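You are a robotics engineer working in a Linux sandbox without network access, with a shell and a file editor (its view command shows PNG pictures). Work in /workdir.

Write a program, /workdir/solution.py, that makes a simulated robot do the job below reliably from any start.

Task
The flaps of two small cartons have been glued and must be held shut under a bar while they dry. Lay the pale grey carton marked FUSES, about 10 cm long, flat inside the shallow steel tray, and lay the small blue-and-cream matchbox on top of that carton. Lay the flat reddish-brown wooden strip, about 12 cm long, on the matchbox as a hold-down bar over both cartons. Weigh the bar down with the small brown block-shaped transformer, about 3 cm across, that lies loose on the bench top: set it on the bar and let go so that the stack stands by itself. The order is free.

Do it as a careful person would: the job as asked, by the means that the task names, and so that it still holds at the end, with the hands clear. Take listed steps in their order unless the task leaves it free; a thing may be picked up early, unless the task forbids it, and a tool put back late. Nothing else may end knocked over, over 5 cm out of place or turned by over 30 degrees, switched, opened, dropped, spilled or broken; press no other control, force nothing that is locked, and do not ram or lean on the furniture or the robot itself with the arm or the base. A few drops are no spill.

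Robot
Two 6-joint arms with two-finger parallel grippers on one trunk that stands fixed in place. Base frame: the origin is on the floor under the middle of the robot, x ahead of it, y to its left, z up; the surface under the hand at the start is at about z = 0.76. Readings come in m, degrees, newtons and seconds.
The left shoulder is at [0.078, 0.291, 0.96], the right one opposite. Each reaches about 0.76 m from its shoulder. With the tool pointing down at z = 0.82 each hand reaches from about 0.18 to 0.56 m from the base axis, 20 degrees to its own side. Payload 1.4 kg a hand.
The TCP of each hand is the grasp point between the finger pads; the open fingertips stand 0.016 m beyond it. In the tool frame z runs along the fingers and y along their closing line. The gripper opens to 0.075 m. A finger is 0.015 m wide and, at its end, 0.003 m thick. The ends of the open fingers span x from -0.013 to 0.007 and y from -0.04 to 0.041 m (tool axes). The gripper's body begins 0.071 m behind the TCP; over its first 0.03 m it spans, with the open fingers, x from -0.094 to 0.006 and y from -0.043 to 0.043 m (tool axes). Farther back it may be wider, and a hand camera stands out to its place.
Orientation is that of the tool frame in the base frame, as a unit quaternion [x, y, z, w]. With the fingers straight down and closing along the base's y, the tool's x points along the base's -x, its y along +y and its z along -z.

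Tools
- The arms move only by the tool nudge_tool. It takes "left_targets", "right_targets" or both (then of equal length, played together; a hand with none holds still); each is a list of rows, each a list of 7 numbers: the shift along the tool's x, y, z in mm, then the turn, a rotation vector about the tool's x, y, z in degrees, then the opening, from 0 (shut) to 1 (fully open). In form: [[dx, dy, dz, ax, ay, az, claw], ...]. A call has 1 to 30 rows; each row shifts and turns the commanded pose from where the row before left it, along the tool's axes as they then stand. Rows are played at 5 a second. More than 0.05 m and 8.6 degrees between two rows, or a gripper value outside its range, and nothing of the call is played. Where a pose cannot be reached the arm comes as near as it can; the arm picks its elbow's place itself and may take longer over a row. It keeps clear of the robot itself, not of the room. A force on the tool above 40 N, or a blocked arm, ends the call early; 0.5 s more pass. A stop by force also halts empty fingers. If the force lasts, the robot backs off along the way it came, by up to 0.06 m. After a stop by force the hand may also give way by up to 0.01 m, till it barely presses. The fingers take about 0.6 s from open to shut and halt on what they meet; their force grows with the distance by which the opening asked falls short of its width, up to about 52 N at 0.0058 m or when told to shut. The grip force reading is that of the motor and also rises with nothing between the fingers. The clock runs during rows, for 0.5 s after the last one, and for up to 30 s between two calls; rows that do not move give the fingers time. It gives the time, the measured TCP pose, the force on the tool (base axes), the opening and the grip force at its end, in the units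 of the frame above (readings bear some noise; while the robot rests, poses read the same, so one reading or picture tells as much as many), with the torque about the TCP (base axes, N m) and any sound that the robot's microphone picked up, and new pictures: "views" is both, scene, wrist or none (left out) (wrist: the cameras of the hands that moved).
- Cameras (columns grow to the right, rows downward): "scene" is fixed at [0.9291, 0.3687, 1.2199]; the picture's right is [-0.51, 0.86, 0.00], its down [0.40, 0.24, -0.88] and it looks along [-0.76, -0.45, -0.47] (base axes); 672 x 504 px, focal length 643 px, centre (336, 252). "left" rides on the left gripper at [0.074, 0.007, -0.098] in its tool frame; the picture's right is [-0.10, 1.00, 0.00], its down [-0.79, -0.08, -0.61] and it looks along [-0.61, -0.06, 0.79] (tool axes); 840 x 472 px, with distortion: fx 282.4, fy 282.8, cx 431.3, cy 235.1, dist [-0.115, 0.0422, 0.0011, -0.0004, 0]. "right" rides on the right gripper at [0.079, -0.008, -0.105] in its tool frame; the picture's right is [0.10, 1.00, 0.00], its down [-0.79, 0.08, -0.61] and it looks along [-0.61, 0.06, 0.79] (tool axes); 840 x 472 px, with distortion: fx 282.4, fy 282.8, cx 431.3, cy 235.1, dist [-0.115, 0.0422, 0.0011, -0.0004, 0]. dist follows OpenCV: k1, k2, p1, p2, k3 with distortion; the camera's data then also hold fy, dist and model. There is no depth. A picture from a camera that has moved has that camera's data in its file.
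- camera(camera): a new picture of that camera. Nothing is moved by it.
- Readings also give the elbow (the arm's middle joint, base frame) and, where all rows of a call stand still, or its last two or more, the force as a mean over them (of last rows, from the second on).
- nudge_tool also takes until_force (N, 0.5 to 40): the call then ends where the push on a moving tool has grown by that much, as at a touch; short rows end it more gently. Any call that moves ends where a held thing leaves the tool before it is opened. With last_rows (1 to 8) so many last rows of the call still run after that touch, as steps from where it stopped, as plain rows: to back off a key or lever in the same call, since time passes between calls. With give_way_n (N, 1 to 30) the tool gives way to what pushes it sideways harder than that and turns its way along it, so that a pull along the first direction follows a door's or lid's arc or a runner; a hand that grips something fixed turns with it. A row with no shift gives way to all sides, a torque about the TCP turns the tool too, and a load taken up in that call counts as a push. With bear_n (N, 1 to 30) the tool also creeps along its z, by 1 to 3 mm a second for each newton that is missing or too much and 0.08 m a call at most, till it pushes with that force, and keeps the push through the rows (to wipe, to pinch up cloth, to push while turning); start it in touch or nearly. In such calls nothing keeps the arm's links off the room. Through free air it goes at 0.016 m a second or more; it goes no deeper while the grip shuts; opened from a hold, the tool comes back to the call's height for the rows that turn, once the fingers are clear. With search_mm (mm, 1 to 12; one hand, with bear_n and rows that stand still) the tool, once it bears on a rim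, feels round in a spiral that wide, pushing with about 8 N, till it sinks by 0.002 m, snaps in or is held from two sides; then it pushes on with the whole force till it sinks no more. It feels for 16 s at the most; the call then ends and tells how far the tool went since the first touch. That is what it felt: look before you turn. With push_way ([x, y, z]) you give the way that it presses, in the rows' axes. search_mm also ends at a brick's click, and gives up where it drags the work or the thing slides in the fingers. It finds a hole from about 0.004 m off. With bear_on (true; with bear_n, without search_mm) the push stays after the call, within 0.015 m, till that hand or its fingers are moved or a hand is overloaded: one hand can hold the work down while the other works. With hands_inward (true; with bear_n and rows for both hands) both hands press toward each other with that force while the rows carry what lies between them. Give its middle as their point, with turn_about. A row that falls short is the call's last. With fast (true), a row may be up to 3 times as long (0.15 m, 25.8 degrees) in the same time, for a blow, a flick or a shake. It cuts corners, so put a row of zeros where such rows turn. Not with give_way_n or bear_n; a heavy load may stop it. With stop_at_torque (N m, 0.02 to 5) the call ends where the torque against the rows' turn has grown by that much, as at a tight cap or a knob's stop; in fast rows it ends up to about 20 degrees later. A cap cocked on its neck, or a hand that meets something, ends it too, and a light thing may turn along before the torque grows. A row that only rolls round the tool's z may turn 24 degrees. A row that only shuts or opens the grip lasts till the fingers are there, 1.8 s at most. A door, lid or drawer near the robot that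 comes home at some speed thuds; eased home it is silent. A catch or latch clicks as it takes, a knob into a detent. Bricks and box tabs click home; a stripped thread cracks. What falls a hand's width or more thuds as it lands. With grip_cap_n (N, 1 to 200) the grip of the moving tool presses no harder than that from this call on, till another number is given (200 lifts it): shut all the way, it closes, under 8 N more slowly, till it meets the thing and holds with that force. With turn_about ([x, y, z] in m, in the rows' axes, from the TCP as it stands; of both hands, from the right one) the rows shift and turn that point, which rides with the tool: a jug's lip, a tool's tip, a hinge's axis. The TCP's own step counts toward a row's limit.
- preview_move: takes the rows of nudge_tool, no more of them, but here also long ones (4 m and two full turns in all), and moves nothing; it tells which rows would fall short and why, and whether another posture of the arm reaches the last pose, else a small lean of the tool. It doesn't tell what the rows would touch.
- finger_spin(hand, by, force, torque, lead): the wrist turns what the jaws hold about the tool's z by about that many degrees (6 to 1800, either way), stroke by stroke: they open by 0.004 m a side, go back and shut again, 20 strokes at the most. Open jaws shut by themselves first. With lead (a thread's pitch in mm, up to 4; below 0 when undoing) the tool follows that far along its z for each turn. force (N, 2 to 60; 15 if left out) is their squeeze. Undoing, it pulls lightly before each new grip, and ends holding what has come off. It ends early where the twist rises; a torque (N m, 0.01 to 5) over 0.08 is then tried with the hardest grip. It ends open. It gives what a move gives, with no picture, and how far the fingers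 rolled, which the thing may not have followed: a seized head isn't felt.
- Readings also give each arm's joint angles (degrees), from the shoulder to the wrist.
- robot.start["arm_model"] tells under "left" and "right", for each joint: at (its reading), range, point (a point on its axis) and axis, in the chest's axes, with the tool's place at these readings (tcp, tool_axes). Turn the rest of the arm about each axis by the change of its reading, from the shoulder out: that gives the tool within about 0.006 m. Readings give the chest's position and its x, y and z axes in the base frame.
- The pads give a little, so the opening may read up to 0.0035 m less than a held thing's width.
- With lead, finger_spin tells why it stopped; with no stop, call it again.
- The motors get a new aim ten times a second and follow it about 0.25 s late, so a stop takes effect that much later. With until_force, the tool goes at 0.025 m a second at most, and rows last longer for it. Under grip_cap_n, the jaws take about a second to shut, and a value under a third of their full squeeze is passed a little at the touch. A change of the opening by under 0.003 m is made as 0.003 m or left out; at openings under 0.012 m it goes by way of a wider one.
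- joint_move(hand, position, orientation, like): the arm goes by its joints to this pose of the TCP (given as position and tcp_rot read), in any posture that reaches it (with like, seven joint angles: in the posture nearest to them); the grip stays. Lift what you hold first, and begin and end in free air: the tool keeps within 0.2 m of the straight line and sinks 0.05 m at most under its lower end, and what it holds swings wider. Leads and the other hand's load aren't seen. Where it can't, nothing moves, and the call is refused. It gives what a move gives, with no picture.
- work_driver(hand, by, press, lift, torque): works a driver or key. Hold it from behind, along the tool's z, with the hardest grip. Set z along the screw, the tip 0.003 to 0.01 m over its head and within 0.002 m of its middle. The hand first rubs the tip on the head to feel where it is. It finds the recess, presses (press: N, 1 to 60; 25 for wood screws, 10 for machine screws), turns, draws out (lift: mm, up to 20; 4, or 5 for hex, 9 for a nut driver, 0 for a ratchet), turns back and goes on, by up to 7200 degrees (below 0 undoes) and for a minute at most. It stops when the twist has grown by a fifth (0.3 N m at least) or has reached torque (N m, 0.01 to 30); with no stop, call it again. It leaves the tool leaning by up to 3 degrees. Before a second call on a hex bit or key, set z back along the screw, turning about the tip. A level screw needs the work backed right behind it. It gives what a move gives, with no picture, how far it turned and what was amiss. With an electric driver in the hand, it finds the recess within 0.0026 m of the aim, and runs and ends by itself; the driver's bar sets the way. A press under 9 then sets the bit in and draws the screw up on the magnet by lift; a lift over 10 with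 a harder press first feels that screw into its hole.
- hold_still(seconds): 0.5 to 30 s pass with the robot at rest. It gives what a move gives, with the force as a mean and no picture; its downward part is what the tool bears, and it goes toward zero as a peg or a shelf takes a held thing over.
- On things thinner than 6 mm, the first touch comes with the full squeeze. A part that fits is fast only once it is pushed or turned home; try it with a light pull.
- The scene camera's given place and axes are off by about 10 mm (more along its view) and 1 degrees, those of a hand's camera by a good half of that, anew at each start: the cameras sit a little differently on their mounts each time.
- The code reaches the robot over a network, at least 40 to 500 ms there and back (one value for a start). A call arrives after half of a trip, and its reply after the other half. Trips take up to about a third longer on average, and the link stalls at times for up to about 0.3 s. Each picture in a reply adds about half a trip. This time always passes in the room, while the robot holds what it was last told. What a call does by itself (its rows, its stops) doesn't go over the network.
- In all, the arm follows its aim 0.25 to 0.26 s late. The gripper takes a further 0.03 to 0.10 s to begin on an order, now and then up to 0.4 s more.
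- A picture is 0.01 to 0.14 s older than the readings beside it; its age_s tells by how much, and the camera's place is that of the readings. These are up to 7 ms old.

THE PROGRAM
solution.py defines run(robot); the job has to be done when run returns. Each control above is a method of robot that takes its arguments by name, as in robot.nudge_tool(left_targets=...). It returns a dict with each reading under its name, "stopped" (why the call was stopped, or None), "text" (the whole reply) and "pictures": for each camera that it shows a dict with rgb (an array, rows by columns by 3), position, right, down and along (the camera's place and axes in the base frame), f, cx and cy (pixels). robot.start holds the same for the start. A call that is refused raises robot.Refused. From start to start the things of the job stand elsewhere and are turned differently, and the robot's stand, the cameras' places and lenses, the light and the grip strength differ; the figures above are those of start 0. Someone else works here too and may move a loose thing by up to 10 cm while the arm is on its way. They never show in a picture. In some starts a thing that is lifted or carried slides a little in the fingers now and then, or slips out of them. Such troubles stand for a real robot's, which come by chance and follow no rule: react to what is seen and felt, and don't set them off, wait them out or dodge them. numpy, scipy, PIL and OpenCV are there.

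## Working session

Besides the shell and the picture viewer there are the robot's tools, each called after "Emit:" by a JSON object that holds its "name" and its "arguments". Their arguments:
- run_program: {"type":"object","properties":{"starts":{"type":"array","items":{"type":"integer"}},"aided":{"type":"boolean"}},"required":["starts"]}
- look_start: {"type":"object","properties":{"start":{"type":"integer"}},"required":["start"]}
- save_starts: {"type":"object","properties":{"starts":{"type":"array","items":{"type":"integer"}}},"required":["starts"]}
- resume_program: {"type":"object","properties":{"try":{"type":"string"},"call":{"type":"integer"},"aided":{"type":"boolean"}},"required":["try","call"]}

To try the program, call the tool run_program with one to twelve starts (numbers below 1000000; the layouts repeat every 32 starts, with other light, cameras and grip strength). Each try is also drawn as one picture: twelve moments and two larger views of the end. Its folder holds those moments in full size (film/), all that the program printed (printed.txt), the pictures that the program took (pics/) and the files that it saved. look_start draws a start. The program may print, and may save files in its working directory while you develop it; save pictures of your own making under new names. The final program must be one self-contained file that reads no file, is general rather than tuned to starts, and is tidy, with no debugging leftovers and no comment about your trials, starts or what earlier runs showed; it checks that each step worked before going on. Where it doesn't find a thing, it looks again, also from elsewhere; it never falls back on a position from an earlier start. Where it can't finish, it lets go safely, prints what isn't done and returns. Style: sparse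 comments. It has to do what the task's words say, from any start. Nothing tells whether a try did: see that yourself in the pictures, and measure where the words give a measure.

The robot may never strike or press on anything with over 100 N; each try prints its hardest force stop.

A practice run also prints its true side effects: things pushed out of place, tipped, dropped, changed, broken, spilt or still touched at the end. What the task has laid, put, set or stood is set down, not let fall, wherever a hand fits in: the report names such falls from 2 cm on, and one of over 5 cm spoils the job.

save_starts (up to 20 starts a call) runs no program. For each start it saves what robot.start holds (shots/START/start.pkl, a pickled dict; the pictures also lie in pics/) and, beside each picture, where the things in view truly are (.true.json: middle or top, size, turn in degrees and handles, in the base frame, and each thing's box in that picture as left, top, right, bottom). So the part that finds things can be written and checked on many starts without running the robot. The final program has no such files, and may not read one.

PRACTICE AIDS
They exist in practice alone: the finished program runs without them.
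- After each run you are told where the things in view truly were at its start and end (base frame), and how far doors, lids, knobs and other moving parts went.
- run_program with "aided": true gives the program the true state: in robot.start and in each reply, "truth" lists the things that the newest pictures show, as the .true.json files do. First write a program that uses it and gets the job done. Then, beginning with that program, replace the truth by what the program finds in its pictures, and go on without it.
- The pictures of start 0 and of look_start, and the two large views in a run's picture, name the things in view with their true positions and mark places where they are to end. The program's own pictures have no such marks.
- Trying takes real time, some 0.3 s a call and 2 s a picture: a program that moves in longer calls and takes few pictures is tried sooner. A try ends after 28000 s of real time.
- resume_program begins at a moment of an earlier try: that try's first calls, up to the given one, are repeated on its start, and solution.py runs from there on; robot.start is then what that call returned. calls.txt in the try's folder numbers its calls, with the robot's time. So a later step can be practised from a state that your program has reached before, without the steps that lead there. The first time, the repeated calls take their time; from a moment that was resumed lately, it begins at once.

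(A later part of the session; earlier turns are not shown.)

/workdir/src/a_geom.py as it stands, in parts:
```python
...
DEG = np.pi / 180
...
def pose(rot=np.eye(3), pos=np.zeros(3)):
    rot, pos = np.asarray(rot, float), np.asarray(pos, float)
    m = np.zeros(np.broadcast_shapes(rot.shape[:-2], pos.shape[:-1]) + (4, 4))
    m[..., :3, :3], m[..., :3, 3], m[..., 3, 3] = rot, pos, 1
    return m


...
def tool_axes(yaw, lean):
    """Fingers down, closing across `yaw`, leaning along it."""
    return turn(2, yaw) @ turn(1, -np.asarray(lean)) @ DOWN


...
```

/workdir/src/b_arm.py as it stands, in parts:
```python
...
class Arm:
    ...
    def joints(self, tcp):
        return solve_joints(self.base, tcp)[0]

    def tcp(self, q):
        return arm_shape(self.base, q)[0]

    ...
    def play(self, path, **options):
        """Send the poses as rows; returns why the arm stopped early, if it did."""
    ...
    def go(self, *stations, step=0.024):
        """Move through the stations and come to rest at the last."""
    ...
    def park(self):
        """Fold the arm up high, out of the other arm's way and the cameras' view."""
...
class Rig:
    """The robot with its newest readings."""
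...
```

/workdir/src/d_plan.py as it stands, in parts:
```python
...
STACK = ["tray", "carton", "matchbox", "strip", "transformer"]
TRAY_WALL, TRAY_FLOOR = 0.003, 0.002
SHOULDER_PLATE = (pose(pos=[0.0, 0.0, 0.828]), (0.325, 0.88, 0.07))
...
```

Emit:
{"name": "run_program", "arguments": {"starts": [0,8,13,19], "aided": true}}

```text
start 0: the program ran to its end; ended at 203 s after 166 calls; force stops 0; side effects: none; picture: runs/003_start0/film.png
truly, at the start (base frame, m): fuse box middle [0.325, -0.151, 0.775], turned 130.0 degrees; parts tray middle [0.483, 0.008, 0.77], turned -135.0 degrees; matchbox middle [0.221, -0.064, 0.767], turned 42.0 degrees; wooden offcut middle [0.445, 0.15, 0.766], turned -88.0 degrees; small transformer middle [0.559, 0.134, 0.769], turned 45.0 degrees; AA battery middle [0.486, -0.15, 0.767], turned 130.0 degrees; AA battery middle [0.507, -0.129, 0.767], turned 138.0 degrees; dusting brush middle [0.535, -0.3, 0.766], turned 115.0 degrees; black test button middle [0.601, -0.173, 0.78], slid to -0.0 (shut 0.0, open 0.001); sprung battery contact middle [0.614, -0.107, 0.785], slid to -0.0 (shut 0.0, open 0.004); battery checker middle [0.608, -0.141, 0.775], turned -143.0 degrees; anode lead middle [0.458, -0.486, 0.897]; solder reel middle [0.679, -0.296, 0.773], turned 5.0 degrees
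truly, at the end (base frame, m): fuse box middle [0.483, 0.01, 0.779], turned 135.0 degrees; parts tray middle [0.483, 0.008, 0.77], turned -135.0 degrees; matchbox middle [0.483, 0.011, 0.801], turned -44.0 degrees; wooden offcut middle [0.482, 0.011, 0.814], turned -134.0 degrees; small transformer middle [0.484, 0.01, 0.829], turned 48.0 degrees
truly, parts that move: black test button slides from 0 (shut) to 1 (open) mm: -0 at the start, -0 to -0 on the way, -0 at the end; sprung battery contact slides from 0 (shut) to 4 (open) mm: -0 at the start, -0 to -0 on the way, -0 at the end; tester switch turns from -10 (shut) to 10 (open) degrees: -10 at the start, -10 to -10 on the way, -10 at the end
0.8 -0.5] [-0.  -0.1 -0.1] gap 0.0503 None
   low err [ 0.6 -1.2  0. ] [-0.  -0.2 -0. ] gap 0.0503 None
   low err [-0.7 -0.  -1.1] [ 0.2 -0.1 -0. ] gap 0.0503 None
   low err [-1.6  0.2 -1.2] [0.2 0.2 0.1] gap 0.0503 None
   low err [ 1.6 -1.   0.8] [-0.4 -0.3 -0.2] gap 0.0503 None
   low err [-1.2 -0.  -1.9] [ 0.1  0.  -0. ] gap 0.0503 None
   shut err [-1.2  0.5 -2.1] [ 0.2  0.1 -0. ] gap 0.0295 None
21.2
   lift err [ 2.5 -1.3  0.8] [-0.3 -0.1  0. ] gap 0.0295 None
holds [-3.9 -0.6 12. ] [-3.4  0.  13.2]
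   over err [-2.6 -0.4 -1.7] [ 0.1 -0.1  0.2] gap 0.0295 None
   near err [-0.3  0.1  0.8] [ 0.  -0.1  0.1] gap 0.0295 None
   low err [-2.8  1.5 -6.5] [ 0.7 -0.1 -0.2] gap 0.0295 None
   low err [-1.6  1.5 -2.2] [ 0.4  0.  -0.2] gap 0.0295 None
   low err [ 2.4 -3.3  3.1] [-0.9 -0.   0. ] gap 0.0295 None
   low err [ 1.9 -1.6  1.7] [-1.   0.  -0.1] gap 0.0295 None
   low err [ 1.4 -1.4  4.7] [-0.9  0.1 -0.1] gap 0.0295 None
   relax err [ 0.4 -1.8  0.3] [-0.9  0.1  0. ] gap 0.0295 None
   open err [ 2.2 -3.4  1. ] [-1.6  0.2 -0.2] gap 0.0445 None
placed [-2.  0. -0.] 1.0000000000000142
transformer left lean 20.0 yaw 135.0 gap 0.048 cost 1.1773504632740102 3.4477564051013276
   hover err [-2.2  0.8 -4.5] [0.  0.2 0. ] gap 0.0485 None
   low err [-2.1  0.  -1.3] [-0.1 -0.  -0.1] gap 0.0485 None
   low err [-2.4  0.  -2.9] [ 0.   0.5 -0. ] gap 0.0485 None
   low err [-1.7  0.6 -1.5] [0.1 0.  0.1] gap 0.0485 None
   low err [ 1.6 -0.5 -0.5] [-0.2 -0.4 -0. ] gap 0.0485 None
   low err [-3.4  0.5 -3.2] [ 0.2  0.4 -0. ] gap 0.0485 None
   low err [ 0.3  0.  -1.3] [-0.2 -0.3 -0.1] gap 0.0485 None
   low err [0.2 0.2 0.1] [-0.2 -0.1 -0.1] gap 0.0485 None
   shut err [ 0.4  0.4 -0.9] [-0.1  0.1  0. ] gap 0.0255 None
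23.8
   lift err [-2.5  0.7 -1.4] [-0.   0.1  0. ] gap 0.0255 None
holds [-1.9  1.3 10.6] [-2.2  0.  11.1]
   over err [-2.2  1.3 -7.1] [0.7 0.6 0.1] gap 0.0255 None
   near err [-0.   0.9  0.1] [-0.   0.2 -0. ] gap 0.0255 None
   low err [-3.7  1.5 -5.7] [ 0.2  0.6 -0.1] gap 0.0255 None
   low err [-1.3  1.6 -2.4] [-0.   0.2 -0.1] gap 0.0255 None
   low err [ 2.5 -3.2  1.9] [-0.2 -1.   0.1] gap 0.0255 None
   low err [ 1.4 -0.2  0.6] [-0.1 -0.8  0.1] gap 0.0255 None
   low err [ 0.7 -1.9  3.5] [-0.1 -0.8  0.3] gap 0.0255 None
   low err [ 1.9 -1.3  6.1] [-0.  -0.4 -0.2] gap 0.0255 None
   relax err [ 2.  -2.4 -0.5] [-0.2 -0.9 -0.2] gap 0.0255 None
   open err [ 2.3 -2.1 -0.4] [-0.1 -0.9 -0.3] gap 0.0405 None
placed [ 3. -1.  0.] 0.9999999999999887

start 8: the program ran to its end; ended at 168 s after 162 calls; force stops 0; side effects: none; picture: runs/003_start8/film.png
truly, at the start (base frame, m): fuse box middle [0.424, -0.115, 0.775], turned 73.0 degrees; parts tray middle [0.598, 0.023, 0.77], turned 38.0 degrees; matchbox middle [0.303, -0.025, 0.767], turned -160.0 degrees; wooden offcut middle [0.441, 0.011, 0.766], turned -45.0 degrees; small transformer middle [0.629, 0.134, 0.769], turned 45.0 degrees; opened television middle [0.493, -0.576, 0.926], turned 78.0 degrees; anode lead middle [0.528, -0.486, 0.897]; yoke harness middle [0.517, -0.541, 0.867]; AA battery middle [0.577, -0.129, 0.767], turned 138.0 degrees; AA battery middle [0.556, -0.15, 0.767], turned 130.0 degrees; TV main board middle [0.572, -0.493, 0.807], turned 78.0 degrees; neck board harness middle [0.595, -0.585, 0.874]
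truly, at the end (base frame, m): fuse box middle [0.573, 0.017, 0.789], turned 32.0 degrees; parts tray middle [0.559, -0.004, 0.77], turned 32.0 degrees; matchbox middle [0.593, 0.003, 0.807], turned -146.0 degrees; wooden offcut middle [0.591, 0.007, 0.821], turned -56.0 degrees; small transformer middle [0.593, 0.005, 0.836], turned 36.0 degrees
truly, parts that move: sprung battery contact slides from 0 (shut) to 4 (open) mm: -0 at the start, -0 to -0 on the way, -0 at the end; black test button slides from 0 (shut) to 1 (open) mm: -0 at the start, -0 to -0 on the way, -0 at the end; tester switch turns from -10 (shut) to 10 (open) degrees: -10 at the start, -10 to -10 on the way, -10 at the end
747794207505
   hover err [-1.3  1.5 -0.9] [-0.1  0.2  0.2] gap 0.0504 None
   low err [-2.1  2.  -2.7] [ 0.1  0.4 -0.2] gap 0.0504 None
   low err [-0.  -0.9  0.3] [ 0.1 -0.1  0.1] gap 0.0504 None
   low err [-1.   1.4 -1.5] [-0.2  0.2 -0.2] gap 0.0504 None
   low err [-0.9  1.2 -2.2] [-0.   0.4 -0. ] gap 0.0504 None
   low err [ 1.5 -0.7  0.7] [-0.1 -0.4  0.1] gap 0.0504 None
   low err [-1.8  1.2 -2.4] [ 0.   0.1 -0. ] gap 0.0504 None
   shut err [-1.6  2.  -2.5] [ 0.2  0.1 -0. ] gap 0.0292 None
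22.8
   lift err [-1.6  2.7 -3.9] [-0.1  0.2 -0.1] gap 0.0292 None
holds [-2.8 -2.9 13.4] [ 0.2 -0.  13.6]
   over err [-3.2  0.6 -3.6] [-0.3  0.8 -0.4] gap 0.0292 None
   near err [1.4 0.6 2.5] [-0.4 -0.1  0. ] gap 0.0292 None
   low err [-2.5  1.9 -5.2] [ 0.1  0.5 -0.2] gap 0.0292 None
   low err [ 0.8 -1.6 -2.8] [ 0.2 -0.2  0.1] gap 0.0292 None
   low err [1.6 0.7 0.1] [-0.3 -0.4 -0.2] gap 0.0292 None
   low err [ 0.1 -0.2  2.3] [-0.1  0.   0.1] gap 0.0292 None
   low err [ 2.9 -1.2  4.6] [-0.2 -0.9  0.3] gap 0.0292 None
   relax err [ 2.6 -0.9  2.4] [-0.1 -0.8  0.2] gap 0.0292 None
   open err [ 2.1 -1.2  2.9] [-0.  -0.9  0.2] gap 0.044 None
placed [ 5. -3. -1.] 0.0
transformer left lean 40.0 yaw 135.0 gap 0.048 cost 3.198224605114903 4.857760708824037
   hover err [-2.8  2.8 -0.7] [-0.2  0.3 -0. ] gap 0.048 None
   low err [-3.3 -0.1 -1. ] [ 0.   0.5 -0.2] gap 0.048 None
   low err [-0.3  0.3 -0.8] [-0.1  0.  -0. ] gap 0.048 None
   low err [-0.6  0.6 -1.2] [ 0. -0.  0.] gap 0.048 None
   low err [-1.  -0.4 -3.1] [0.2 0.2 0.1] gap 0.048 None
   low err [ 0.1  1.2 -0.5] [-0.2  0.2 -0. ] gap 0.048 None
   low err [-0.9 -0.5 -2. ] [ 0.2  0.2 -0. ] gap 0.048 None
   low err [-0.5  0.9 -2. ] [ 0.   0.2 -0.2] gap 0.048 None
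   low err [-0.4 -0.5 -0.8] [0.  0.1 0.2] gap 0.048 None
   shut err [-0.5 -1.3 -1. ] [ 0.  -0.2  0.3] gap 0.0252 None
21.7
   lift err [-3.2  2.  -5.5] [ 0.3  0.8 -0.6] gap 0.0252 None
holds [-1.8 -3.4 11.8] [-1.3  0.  11. ]
   over err [-2.8  0.1 -2.2] [ 0.1  0.6 -0. ] gap 0.0252 None
   near err [ 0.1  1.6 -0.4] [-0.3  0.2 -0.1] gap 0.0252 None
   low err [-1.2 -0.2 -2.9] [ 0.2  0.3 -0. ] gap 0.0252 None
   low err [ 0.1  1.  -0.3] [-0.1 -0.2  0.1] gap 0.0252 None
   low err [-0.2 -0.9  1.7] [-0.  -0.3  0.2] gap 0.0252 None
   low err [2.  0.2 4.1] [-0.3 -0.6 -0.1] gap 0.0252 None
   relax err [2.4 0.6 2.9] [-0.3 -0.5  0. ] gap 0.0252 None
   open err [ 1.8 -0.1  2.5] [-0.3 -0.5  0. ] gap 0.0404 None
placed [ 2. -2.  0.] 2.0000000000000027

start 13: the program ran to its end; ended at 208 s after 163 calls; force stops 0; side effects: none; picture: runs/003_start13/film.png
truly, at the start (base frame, m): fuse box middle [0.34, -0.189, 0.775], turned 21.0 degrees; parts tray middle [0.585, -0.092, 0.77], turned -48.0 degrees; matchbox middle [0.226, -0.129, 0.767], turned -10.0 degrees; wooden offcut middle [0.375, -0.027, 0.766], turned -125.0 degrees; small transformer middle [0.594, 0.028, 0.769], turned 45.0 degrees; AA battery middle [0.521, -0.256, 0.767], turned 130.0 degrees; AA battery middle [0.542, -0.235, 0.767], turned 138.0 degrees; dusting brush middle [0.57, -0.406, 0.766], turned 115.0 degrees; black test button middle [0.636, -0.279, 0.78], slid to -0.0 (shut 0.0, open 0.001); sprung battery contact middle [0.649, -0.213, 0.785], slid to -0.0 (shut 0.0, open 0.004); battery checker middle [0.643, -0.248, 0.775], turned -143.0 degrees; anode lead middle [0.493, -0.592, 0.897]; opened television middle [0.458, -0.682, 0.926], turned 78.0 degrees
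truly, at the end (base frame, m): fuse box middle [0.506, -0.1, 0.785], turned -140.0 degrees; parts tray middle [0.588, -0.088, 0.77], turned -50.0 degrees; matchbox middle [0.458, -0.131, 0.767], turned 131.0 degrees; wooden offcut middle [0.448, -0.144, 0.784], turned -138.0 degrees; small transformer middle [0.445, -0.152, 0.797], turned 41.0 degrees
truly, parts that move: black test button slides from 0 (shut) to 1 (open) mm: -0 at the start, -0 to -0 on the way, -0 at the end; sprung battery contact slides from 0 (shut) to 4 (open) mm: -0 at the start, -0 to -0 on the way, -0 at the end; tester switch turns from -10 (shut) to 10 (open) degrees: -10 at the start, -10 to -10 on the way, -10 at the end
one
   low err [-1.  -2.  -2.4] [0.  0.2 0.2] gap 0.0515 None
   low err [-1.1  0.5 -0.4] [-0.2 -0.1  0. ] gap 0.0515 None
   low err [2.8 1.6 0.6] [ 0.1 -0.7 -0.2] gap 0.0515 None
   low err [-1.7 -0.8 -1.3] [ 0.1  0.3 -0.1] gap 0.0515 None
   shut err [-4.  -1.9 -1.6] [-0.3  0.7 -0.1] gap 0.0295 None
23.6
   lift err [-1.8 -3.1 -0.4] [ 0.  -0.   0.1] gap 0.0295 None
holds [-7.1  0.9 12.4] [-2.6  0.  13.4]
   over err [-1.1 -1.5 -0.3] [-0.   0.4  0.2] gap 0.0295 None
   near err [-0.3 -1.  -0.1] [ 0.1 -0.2 -0. ] gap 0.0295 None
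   low err [-0.3 -0.1  2.4] [ 0.1 -0.2 -0.1] gap 0.0295 None
   low err [ 0.2 -0.5  2.3] [ 0.   0.3 -0. ] gap 0.0295 None
   low err [ 0.3 -0.2  1.2] [-0. -0. -0.] gap 0.0295 None
   low err [ 0.4  0.1 -0.2] [ 0.1 -0.2  0.2] gap 0.0295 None
   low err [0.5 0.2 0.7] [ 0.  -0.1 -0. ] gap 0.0295 None
   low err [ 0.2 -0.   2.7] [ 0.  -0.1 -0. ] gap 0.0295 None
   low err [ 0.4 -0.5  5.2] [ 0.  -0.1  0.1] gap 0.0295 None
   relax err [ 0.  -0.5 -4.6] [ 0.1 -0.2  0.1] gap 0.0295 None
   open err [-1.6 -1.4 -6.3] [0.1 0.1 0.1] gap 0.0445 None
placed [-14. -15. -11.] 2.0000000000000027
transformer left lean 35.0 yaw 135.0 gap 0.048 cost 2.571674288132144 4.906332344236036
   hover err [ 0.9 -0.5  2.6] [-0.1 -0.2  0. ] gap 0.048 None
   low err [1.4 0.8 0.1] [-0.2 -0.1 -0. ] gap 0.048 None
   low err [-0.3 -0.2  0. ] [0.1 0.2 0.1] gap 0.048 None
   low err [-2.1  1.6 -4.9] [ 0.1  0.4 -0.1] gap 0.048 None
   low err [ 2.1 -1.7 -0.1] [ 0.  -0.4  0.2] gap 0.048 None
   low err [-0.1  1.  -0.4] [ 0.1 -0.1 -0.1] gap 0.048 None
   low err [ 2.7 -2.1  3.7] [-0.1 -0.9  0.3] gap 0.048 None
   low err [-1.6  1.3 -2.4] [-0.   0.5 -0.2] gap 0.048 None
   low err [-0.1  0.1 -2.5] [0.  0.3 0.1] gap 0.048 None
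   shut err [ 1.8 -0.8 -1.5] [-0.  -0.2  0.3] gap 0.0255 None
23.5
   lift err [-1.7  1.4 -3.4] [ 0.1  0.6 -0.1] gap 0.0255 None
holds [-1.3 -5.4 10.5] [-1.5 -0.  11.1]
   over err [-2.1  1.6 -8.5] [0.5 1.  0.3] gap 0.0253 None
   near err [ 0.3 -0.3  2.1] [-0.1  0.2  0. ] gap 0.0253 None
   low err [ 0.6 -0.8  2.8] [-0. -0.  0.] gap 0.0253 None
   low err [-1.5  0.8 -3.3] [ 0.1 -0.1  0. ] gap 0.0253 None
   low err [-1.1  0.9 -0.3] [ 0.1  0.  -0. ] gap 0.0253 None
   low err [ 2.4 -3.4  2.4] [-0.  -0.6 -0. ] gap 0.0253 None
   low err [ 2.4 -3.6  5.7] [ 0.1 -1.2  0. ] gap 0.0253 None
   relax err [ 2.3 -4.   2.6] [ 0.2 -1.2 -0. ] gap 0.0253 None
   open err [ 2.2 -4.2  2.8] [ 0.2 -1.2 -0. ] gap 0.0403 None
placed [-3. -8. -2.] -1.0000000000000142

start 19: the program ran to its end; ended at 161 s after 162 calls; force stops 0; side effects: none; picture: runs/003_start19/film.png
truly, at the start (base frame, m): fuse box middle [0.467, -0.193, 0.775], turned -94.0 degrees; parts tray middle [0.583, -0.028, 0.77], turned 60.0 degrees; matchbox middle [0.419, -0.083, 0.767], turned 166.0 degrees; wooden offcut middle [0.535, 0.118, 0.766], turned 10.0 degrees; small transformer middle [0.665, 0.099, 0.769], turned 45.0 degrees; opened television middle [0.529, -0.611, 0.926], turned 78.0 degrees; anode lead middle [0.564, -0.522, 0.897]; yoke harness middle [0.553, -0.577, 0.867]; inner mains lead middle [0.443, -0.677, 0.775]; TV main board middle [0.608, -0.528, 0.807], turned 78.0 degrees; neck board harness middle [0.63, -0.62, 0.874]; red speaker wire middle [0.544, -0.738, 0.781]
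truly, at the end (base frame, m): fuse box middle [0.586, -0.024, 0.779], turned -29.0 degrees; parts tray middle [0.583, -0.028, 0.77], turned 61.0 degrees; matchbox middle [0.589, -0.027, 0.801], turned 154.0 degrees; wooden offcut middle [0.588, -0.031, 0.814], turned 67.0 degrees; small transformer middle [0.592, -0.031, 0.829], turned 64.0 degrees
truly, parts that move: black test button slides from 0 (shut) to 1 (open) mm: -0 at the start, -0 to -0 on the way, -0 at the end; sprung battery contact slides from 0 (shut) to 4 (open) mm: -0 at the start, -0 to -0 on the way, -0 at the end; tester switch turns from -10 (shut) to 10 (open) degrees: -10 at the start, -10 to -10 on the way, -10 at the end
.052 cost 4.460887752244698 6.09358615575068
   hover err [-0.9  0.7  0.1] [-0.3  0.1 -0.3] gap 0.0504 None
   low err [-0.6 -2.1 -2.5] [ 0.3  0.4 -0.1] gap 0.0504 None
   low err [0.3 1.3 0.9] [-0.2 -0.  -0.1] gap 0.0504 None
   low err [ 0.2 -1.8 -3.1] [0.3 0.2 0.1] gap 0.0504 None
   low err [0.2 1.1 2.2] [-0.2 -0.2 -0.1] gap 0.0504 None
   low err [ 1.1 -0.1  5. ] [-0.1 -0.1  0.2] gap 0.0504 None
   shut err [2.6 2.5 8.9] [-0.5 -0.7  0.5] gap 0.0292 None
24.1
   lift err [-1.2 -0.1  0.8] [ 0.   0.4 -0.1] gap 0.0292 None
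holds [ 9.  -7.6 20.2] [ 0.6  0.  13.3]
   over err [ -3.   -3.4 -10.2] [-0.1  1.5  0.7] gap 0.0292 None
   near err [-0.8  0.1 -0.8] [-0.   0.2  0.1] gap 0.0292 None
   low err [-1.3 -0.8 -3.4] [-0.3  0.2  0.1] gap 0.0292 None
   low err [ 0.2  0.4 -0.6] [-0.   0.1 -0.1] gap 0.0292 None
   low err [ 0.3 -0.2  0.1] [ 0.2 -0.3  0.3] gap 0.0292 None
   low err [-0.1  1.1  3. ] [ 0.1 -0.3  0. ] gap 0.0292 None
   low err [ 1.  -0.2  5.3] [ 0.1 -0.3 -0.1] gap 0.0292 None
   relax err [1.5 0.1 0.8] [ 0.2 -0.4 -0. ] gap 0.0292 None
   open err [ 1.6 -0.1  0.6] [ 0.1 -0.4 -0.1] gap 0.044 None
placed [ 2.  1. -0.] 2.0000000000000027
transformer left lean 40.0 yaw 135.0 gap 0.048 cost 4.329547403091471 6.779260829563642
   hover err [ 1.  -1.5 -3.2] [-0.   0.   0.2] gap 0.048 None
   low err [ -3.1   1.3 -12.7] [ 0.6  0.9 -0.4] gap 0.048 None
   low err [-1.2 -0.3 -4.5] [-0.   0.1 -0.2] gap 0.048 None
   low err [-0.2  0.1 -1. ] [-0.   0.1 -0.2] gap 0.048 None
   low err [-0.4  0.8 -0.1] [ 0.2  0.1 -0. ] gap 0.048 None
   low err [-0.7 -1.   2.5] [ 0.2  0.1 -0. ] gap 0.0476 None
   low err [-0.5 -0.   5.2] [ 0.   0.1 -0.1] gap 0.0476 None
   shut err [ 4.7 -0.6  6.9] [-0.6 -1.2  0.1] gap 0.0252 None
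23.3
   lift err [ 0.4 -0.1  1.6] [-0.   0.1  0.1] gap 0.0252 None
holds [ 7.8  1.9 15.8] [-1.3 -0.  11. ]
   over err [-2.9  1.6 -7.5] [0.2 1.4 0.4] gap 0.0252 None
   near err [-0.4  0.2 -0.1] [-0.   0.1 -0.1] gap 0.0252 None
   low err [-0.9  0.  -3.4] [-0.1  0.1 -0. ] gap 0.0252 None
   low err [ 2.1 -0.5 -0.6] [ 0.1 -0.1 -0.1] gap 0.0252 None
   low err [ 0.7 -1.4 -1.2] [ 0.1 -0.1  0. ] gap 0.0252 None
   low err [ 1.2 -0.6  1.4] [ 0.  -0.4 -0. ] gap 0.0252 None
   low err [ 2.6 -1.6  2.8] [ 0.  -0.8 -0.1] gap 0.0252 None
   low err [ 3.1 -1.9  5.4] [ 0.1 -1.  -0.2] gap 0.0252 None
   relax err [ 3.4 -2.  -1.3] [ 0.1 -1.3 -0.2] gap 0.0252 None
   open err [ 4.2 -1.8 -1. ] [ 0.1 -1.4 -0.2] gap 0.0404 None
placed [ 3. -5.  0.] -0.9999999999999887
```

```bash
cd /workdir; for s in 8 13; do echo == $s; head -34 runs/003_start$s/printed.txt | grep -v "low err" | cut -c1-130; done; python3 - <<'E'
import pickle,numpy as np
np.set_printoptions(precision=0,suppress=True)
for s in (8,13):
    L=pickle.load(open(f'/workdir/runs/003_start{s}/log.pkl','rb'))
    for e in L[:16]:
        if e['cam']=='scene': continue
        print(s,e['tag'],e['state']['time_s'],[(t['name'],t['centre'],t['yaw'],t['tilt']) for t in e['truth'] if t['name'] in('fuse box','parts tray')])
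E
```

```text
== 8
carton right lean 40.0 yaw 163.00000000000003 gap 0.075 cost 3.686129369513847 5.249722075800203
   hover err [ 0.1  0.  -1.6] [ 0.2  0.4 -0.2] gap 0.0752 None
   shut err [ 0.1 -0.2 -1.2] [ 0.2  0.2 -0.1] gap 0.0596 None
21.1
   lift err [-0.6 -0.2 -2.5] [ 0.2  0.4 -0.3] gap 0.0596 None
holds [ 0.4 -4.  12.7] [ 0.6  0.  13.3]
   over err [ 0.  -3.6 -3.6] [0.  0.9 0.1] gap 0.0596 None
   near err [-74.4  -4.7  -8.5] [-24.9  38.  -51. ] gap 0.0596 None
   relax err [-71.5  -5.3  22.3] [-25.2  38.5 -50.8] gap 0.0596 None
   open err [-71.8  -5.4  23.5] [-25.2  38.5 -50.8] gap 0.0736 None
placed [-57. -13.  14.] 62.00000000000001
matchbox left lean 29.999999999999996 yaw 110.00000000000001 gap 0.057999999999999996 cost 1.9911161276452054 4.1451470644708275
   hover err [ 0.7  3.1 -2.1] [ 0.2  0.4 -0.3] gap 0.058 None
   shut err [-1.6  2.2 -2.1] [ 0.1  0.3 -0.1] gap 0.0352 None
21.8
   lift err [-1.8  1.1  2. ] [ 0.1 -0.   0.1] gap 0.0352 None
holds [-3.4 -0.9 12.2] [-0.7 -0.  13. ]
   over err [-2.1  1.1  0.6] [-0.   0.3 -0.3] gap 0.0352 None
== 13
carton right lean -29.999999999999996 yaw -69.0 gap 0.075 cost 2.4948651042499415 6.275023757847957
   hover err [-1.5 -0.6 -0.7] [-0.6 -0.2  0. ] gap 0.075 None
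   shut err [-1.9 -1.1 -1.9] [-0.4  0.2 -0.7] gap 0.0597 None
22.9
   lift err [ 2.7  1.6 -1. ] [ 0.2 -0.2  0.1] gap 0.0597 None
holds [-6.  -4.3 10.3] [-5.3  0.  13. ]
   over err [-2.8  2.8 -2.7] [-0.4 -0.8 -0.2] gap 0.0597 None
   near err [-73.6 -10.1  -8. ] [-8.1 -3.2 -4.3] gap 0.0595 None
   relax err [-73.3  -9.5  21.8] [-9.  -1.9 -4.2] gap 0.0595 None
   open err [-76.  -10.5  14.3] [-8.2 -1.7 -3.9] gap 0.0735 None
placed [-75.  -4.  10.] -1.0000000000000013
matchbox right lean -14.999999999999998 yaw 170.0 gap 0.07200000000000001 cost 1.3076672773121294 4.80512935069284
   hover err [ 1.  -0.5  1.4] [-0.2 -0.1 -0.2] gap 0.0735 None
   shut err [-0.   0.9  0.2] [-0.1  0.4  0.1] gap 0.0495 None
23.5
   lift err [0.6 0.3 2.6] [-0.3 -0.2 -0.1] gap 0.0495 None
holds [-3.4  0.5 13.2] [-3.9  0.  12.4]
8 survey 8.6 [('fuse box', [0.424, -0.115, 0.775], 73.0, 0), ('parts tray', [0.598, 0.023, 0.77], 38.0, 0)]
8 carton hover 18.4 [('fuse box', [0.424, -0.115, 0.775], 73.0, 0), ('parts tray', [0.598, 0.023, 0.77], 38.0, 0)]
8 carton low 21.9 [('fuse box', [0.424, -0.115, 0.775], 73.0, 0), ('parts tray', [0.598, 0.023, 0.77], 38.0, 0)]
8 carton around 28.5 [('fuse box', [0.424, -0.115, 0.775], 73.0, 0), ('parts tray', [0.598, 0.023, 0.77], 38.0, 0)]
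8 carton shut 30.1 [('fuse box', [0.423, -0.119, 0.775], 74.0, 0), ('parts tray', [0.598, 0.023, 0.77], 38.0, 0)]
8 carton lifted 31.6 [('fuse box', [0.422, -0.119, 0.813], 74.0, 0), ('parts tray', [0.598, 0.023, 0.77], 38.0, 0)]
8 carton over 35.4 [('fuse box', [0.595, 0.019, 0.823], 129.0, 1), ('parts tray', [0.598, 0.023, 0.77], 38.0, 0)]
8 carton near 44.8 [('fuse box', [0.535, 0.012, 0.797], 3.0, 19), ('parts tray', [0.56, -0.003, 0.77], 32.0, 0)]
8 carton down 46.1 [('fuse box', [0.535, 0.011, 0.797], 3.0, 19), ('parts tray', [0.56, -0.003, 0.77], 32.0, 0)]
8 carton open 50.0 [('fuse box', [0.54, 0.012, 0.791], 8.0, 12), ('parts tray', [0.559, -0.004, 0.77], 32.0, 0)]
8 carton left 51.7 [('fuse box', [0.54, 0.01, 0.791], 10.0, 12), ('parts tray', [0.559, -0.004, 0.77], 32.0, 0)]
13 survey 6.7 [('fuse box', [0.34, -0.189, 0.775], 21.0, 0), ('parts tray', [0.585, -0.092, 0.77], -48.0, 0)]
13 carton hover 18.4 [('fuse box', [0.34, -0.189, 0.775], 21.0, 0), ('parts tray', [0.585, -0.092, 0.77], -48.0, 0)]
13 carton low 23.3 [('fuse box', [0.34, -0.189, 0.775], 21.0, 0), ('parts tray', [0.585, -0.092, 0.77], -48.0, 0)]
13 carton around 32.4 [('fuse box', [0.34, -0.189, 0.775], 21.0, 0), ('parts tray', [0.585, -0.092, 0.77], -48.0, 0)]
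13 carton shut 34.4 [('fuse box', [0.343, -0.188, 0.775], 22.0, 0), ('parts tray', [0.585, -0.092, 0.77], -48.0, 0)]
13 carton lifted 36.2 [('fuse box', [0.346, -0.184, 0.816], 22.0, 1), ('parts tray', [0.585, -0.092, 0.77], -48.0, 0)]
13 carton over 41.0 [('fuse box', [0.581, -0.088, 0.822], 42.0, 1), ('parts tray', [0.585, -0.092, 0.77], -48.0, 0)]
13 carton near 54.5 [('fuse box', [0.513, -0.091, 0.793], -135.0, 10), ('parts tray', [0.588, -0.088, 0.77], -49.0, 0)]
13 carton down 56.6 [('fuse box', [0.513, -0.091, 0.793], -136.0, 10), ('parts tray', [0.588, -0.088, 0.77], -49.0, 0)]
13 carton open 60.1 [('fuse box', [0.51, -0.096, 0.787], -139.0, 27), ('parts tray', [0.588, -0.088, 0.77], -49.0, 0)]
13 carton left 62.1 [('fuse box', [0.51, -0.096, 0.787], -139.0, 27), ('parts tray', [0.588, -0.088, 0.77], -49.0, 0)]
```

View /workdir/runs/003_start13/film.png

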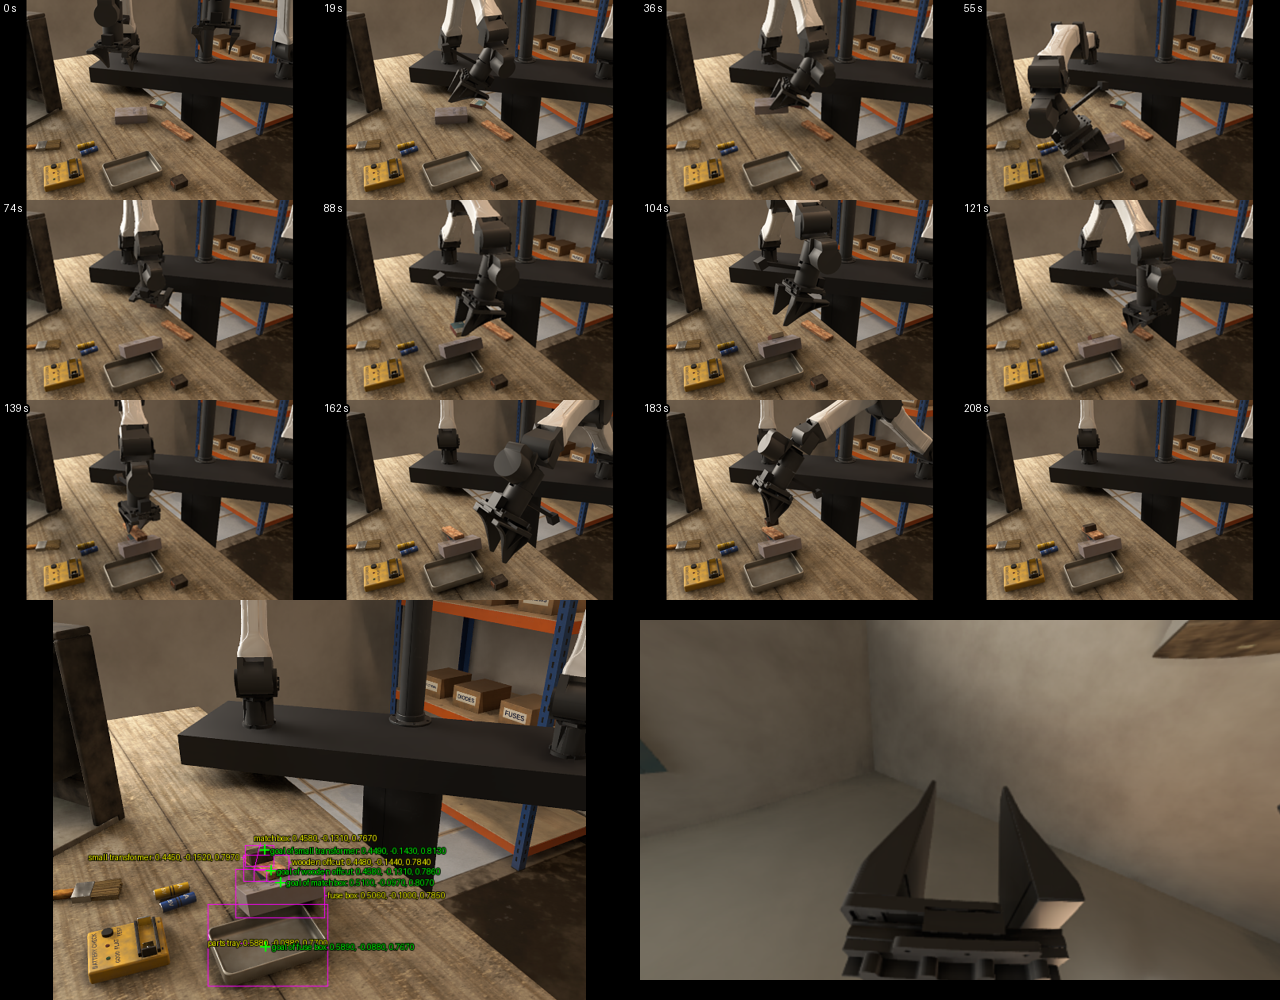

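```bash
cd /workdir; sed -i 's/^TRAY_WALL, TRAY_FLOOR = 0.003, 0.002/TRAY_WALL, TRAY_FLOOR = 0.003, 0.004/' src/d_plan.py; cat > dev/fric_main.py <<'E'
import pickle
def run(robot):
    rig=Rig(robot);L,R=rig.arms;LOG=[];rng=np.random.default_rng(1)
    R.park()
    for arm,T in [(L,pose(tool_axes(-40*DEG,0),[.33,.02,.86])),(L,pose(tool_axes(-30*DEG,35*DEG),[.58,.02,.87])),(R,pose(tool_axes(60*DEG,20*DEG),[.48,-.02,.87]))]:
        if arm is R: L.park()
        arm.go(T);q=arm.joints(arm.told);q0=arm.joints(T);seq=[]
        amp=np.array([.6,1.8,1.4,1.1,.8,.8])*DEG;d=np.ones(6)
        for k in range(45):
            if k%5!=4:
                q=q+d*amp*rng.uniform(.1,.45,6);d=np.where(q-q0>amp,-1,np.where(q-q0<-amp,1,d))
            t=arm.tcp(q);arm.play([t,t])
            seq.append((q.copy(),arm.joints(arm.read),rig.state[arm.name+'_joint angles'],rig.state['time_s']))
        LOG.append(seq)
    pickle.dump(LOG,open('log.pkl','wb'))
E
cat src/a_geom.py <(echo; echo) src/b_arm.py <(echo;echo) src/d_plan.py <(echo;echo) dev/fric_main.py > solution.py
```

```text
(no output)
```

Emit:
{"name": "run_program", "arguments": {"starts": [19,3], "aided": true}}

```text
start 19: the program ran to its end; ended at 152 s after 140 calls; force stops 0; side effects: none; picture: runs/004_start19/film.png
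truly, at the start (base frame, m): fuse box middle [0.467, -0.193, 0.775], turned -94.0 degrees; parts tray middle [0.583, -0.028, 0.77], turned 60.0 degrees; matchbox middle [0.419, -0.083, 0.767], turned 166.0 degrees; wooden offcut middle [0.535, 0.118, 0.766], turned 10.0 degrees; small transformer middle [0.665, 0.099, 0.769], turned 45.0 degrees; opened television middle [0.529, -0.611, 0.926], turned 78.0 degrees; anode lead middle [0.564, -0.522, 0.897]; yoke harness middle [0.553, -0.577, 0.867]; inner mains lead middle [0.443, -0.677, 0.775]; TV main board middle [0.608, -0.528, 0.807], turned 78.0 degrees; neck board harness middle [0.63, -0.62, 0.874]; red speaker wire middle [0.544, -0.738, 0.781]
truly, at the end (base frame, m): fuse box middle [0.467, -0.193, 0.775], turned -94.0 degrees; parts tray middle [0.583, -0.028, 0.77], turned 60.0 degrees; matchbox middle [0.419, -0.083, 0.767], turned 166.0 degrees; wooden offcut middle [0.535, 0.118, 0.766], turned 10.0 degrees; small transformer middle [0.665, 0.099, 0.769], turned 45.0 degrees; AA battery middle [0.613, -0.164, 0.767], turned 138.0 degrees; AA battery middle [0.592, -0.186, 0.767], turned 130.0 degrees; sprung battery contact middle [0.72, -0.143, 0.785], slid to -0.0 (shut 0.0, open 0.004); battery checker middle [0.714, -0.177, 0.775], turned -143.0 degrees; black test button middle [0.707, -0.209, 0.78], slid to -0.0 (shut 0.0, open 0.001); dusting brush middle [0.641, -0.335, 0.766], turned 115.0 degrees; solder reel middle [0.785, -0.331, 0.773], turned 5.0 degrees; tester switch middle [0.882, -0.197, 0.795], turned to -10.0 degrees (shut -10.0, open 10.0)
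truly, parts that move: sprung battery contact slides from 0 (shut) to 4 (open) mm: -0 at the start, -0 to -0 on the way, -0 at the end; black test button slides from 0 (shut) to 1 (open) mm: -0 at the start, -0 to -0 on the way, -0 at the end; tester switch turns from -10 (shut) to 10 (open) degrees: -10 at the start, -10 to -10 on the way, -10 at the end

start 3: the program ran to its end; ended at 151 s after 140 calls; force stops 0; side effects: none; picture: runs/004_start3/film.png
truly, at the start (base frame, m): fuse box middle [0.275, -0.211, 0.775], turned -102.0 degrees; parts tray middle [0.444, -0.017, 0.77], turned 99.0 degrees; matchbox middle [0.317, 0.031, 0.767], turned -143.0 degrees; wooden offcut middle [0.451, 0.164, 0.766], turned -44.0 degrees; small transformer middle [0.559, 0.134, 0.769], turned 45.0 degrees; AA battery middle [0.486, -0.15, 0.767], turned 130.0 degrees; AA battery middle [0.507, -0.129, 0.767], turned 138.0 degrees; dusting brush middle [0.535, -0.3, 0.766], turned 115.0 degrees; battery checker middle [0.608, -0.142, 0.775], turned -143.0 degrees; anode lead middle [0.458, -0.486, 0.897]; opened television middle [0.423, -0.576, 0.926], turned 78.0 degrees; yoke harness middle [0.446, -0.541, 0.867]; solder reel middle [0.679, -0.296, 0.773], turned 5.0 degrees
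truly, at the end (base frame, m): fuse box middle [0.275, -0.211, 0.775], turned -102.0 degrees; parts tray middle [0.444, -0.017, 0.77], turned 99.0 degrees; matchbox middle [0.317, 0.031, 0.767], turned -143.0 degrees; wooden offcut middle [0.451, 0.164, 0.766], turned -44.0 degrees; small transformer middle [0.559, 0.134, 0.769], turned 45.0 degrees; AA battery middle [0.507, -0.129, 0.767], turned 138.0 degrees; AA battery middle [0.486, -0.15, 0.767], turned 130.0 degrees; sprung battery contact middle [0.614, -0.107, 0.785], slid to -0.0 (shut 0.0, open 0.004); battery checker middle [0.608, -0.142, 0.775], turned -143.0 degrees; black test button middle [0.601, -0.173, 0.78], slid to -0.0 (shut 0.0, open 0.001); dusting brush middle [0.535, -0.3, 0.766], turned 115.0 degrees; tester switch middle [0.776, -0.161, 0.795], turned to -10.0 degrees (shut -10.0, open 10.0); solder reel middle [0.679, -0.296, 0.773], turned 5.0 degrees; AV line tester middle [0.792, -0.127, 0.777], turned 49.0 degrees; brass wool tip cleaner middle [0.746, -0.23, 0.773], turned 45.0 degrees; iron rest middle [0.852, -0.025, 0.782], turned 133.0 degrees
truly, parts that move: sprung battery contact slides from 0 (shut) to 4 (open) mm: -0 at the start, -0 to -0 on the way, -0 at the end; black test button slides from 0 (shut) to 1 (open) mm: -0 at the start, -0 to -0 on the way, -0 at the end; tester switch turns from -10 (shut) to 10 (open) degrees: -10 at the start, -10 to -10 on the way, -10 at the end
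```

```bash
cd /workdir; python3 - <<'E'
import pickle,numpy as np,cv2
W=np.full((6*190,6*290,3),255,np.uint8);r=0
for s in (19,3):
    for seq in pickle.load(open(f'runs/004_start{s}/log.pkl','rb')):
        c=np.degrees([x[0] for x in seq]);m=np.degrees([x[1] for x in seq]);e=m-c
        print(s,'q',c.mean(0).round(0),'max',np.percentile(e,90,0).round(2),'min',np.percentile(e,10,0).round(2))
        for j in range(6):
            mid=c[:,j].mean();k=85/abs(c[:,j]-mid).max()
            for v,col in((c,(200,0,0)),(m,(0,0,220))):
                p=np.c_[j*290+5+np.arange(45)*6.2,r*190+95-(v[:,j]-mid)*k].astype(np.int32)
                cv2.polylines(W,[p],False,col,1,cv2.LINE_AA)
                for a in p: cv2.circle(W,tuple(map(int,a)),2,col,-1)
        r+=1
cv2.imwrite('out/a.png',W)
E
```

```text
19 q [-45.  40.  79.  62.   0.  -5.] max [0.23 0.77 0.52 0.26 0.39 0.31] min [-0.18 -0.66 -0.39 -0.39 -0.32 -0.37]
19 q [-28.  55.  53.  37.  -1.   2.] max [0.22 1.14 0.54 0.48 0.33 0.23] min [-0.18 -0.82 -0.68 -0.44 -0.37 -0.29]
19 q [ 33.  48.  61.  53.   9. -26.] max [0.1  1.16 0.42 0.52 0.31 0.28] min [-0.25 -0.72 -0.37 -0.33 -0.38 -0.31]
3 q [-45.  40.  79.  62.   0.  -5.] max [0.29 0.89 0.41 0.45 0.44 0.33] min [-0.21 -0.78 -0.36 -0.24 -0.35 -0.42]
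3 q [-28.  55.  53.  37.  -1.   2.] max [0.27 1.21 0.39 0.38 0.43 0.39] min [-0.14 -0.74 -0.8  -0.18 -0.2  -0.28]
3 q [ 33.  48.  61.  53.   9. -26.] max [0.23 1.26 0.23 0.38 0.34 0.31] min [-0.27 -0.54 -0.63 -0.24 -0.4  -0.3 ]
```

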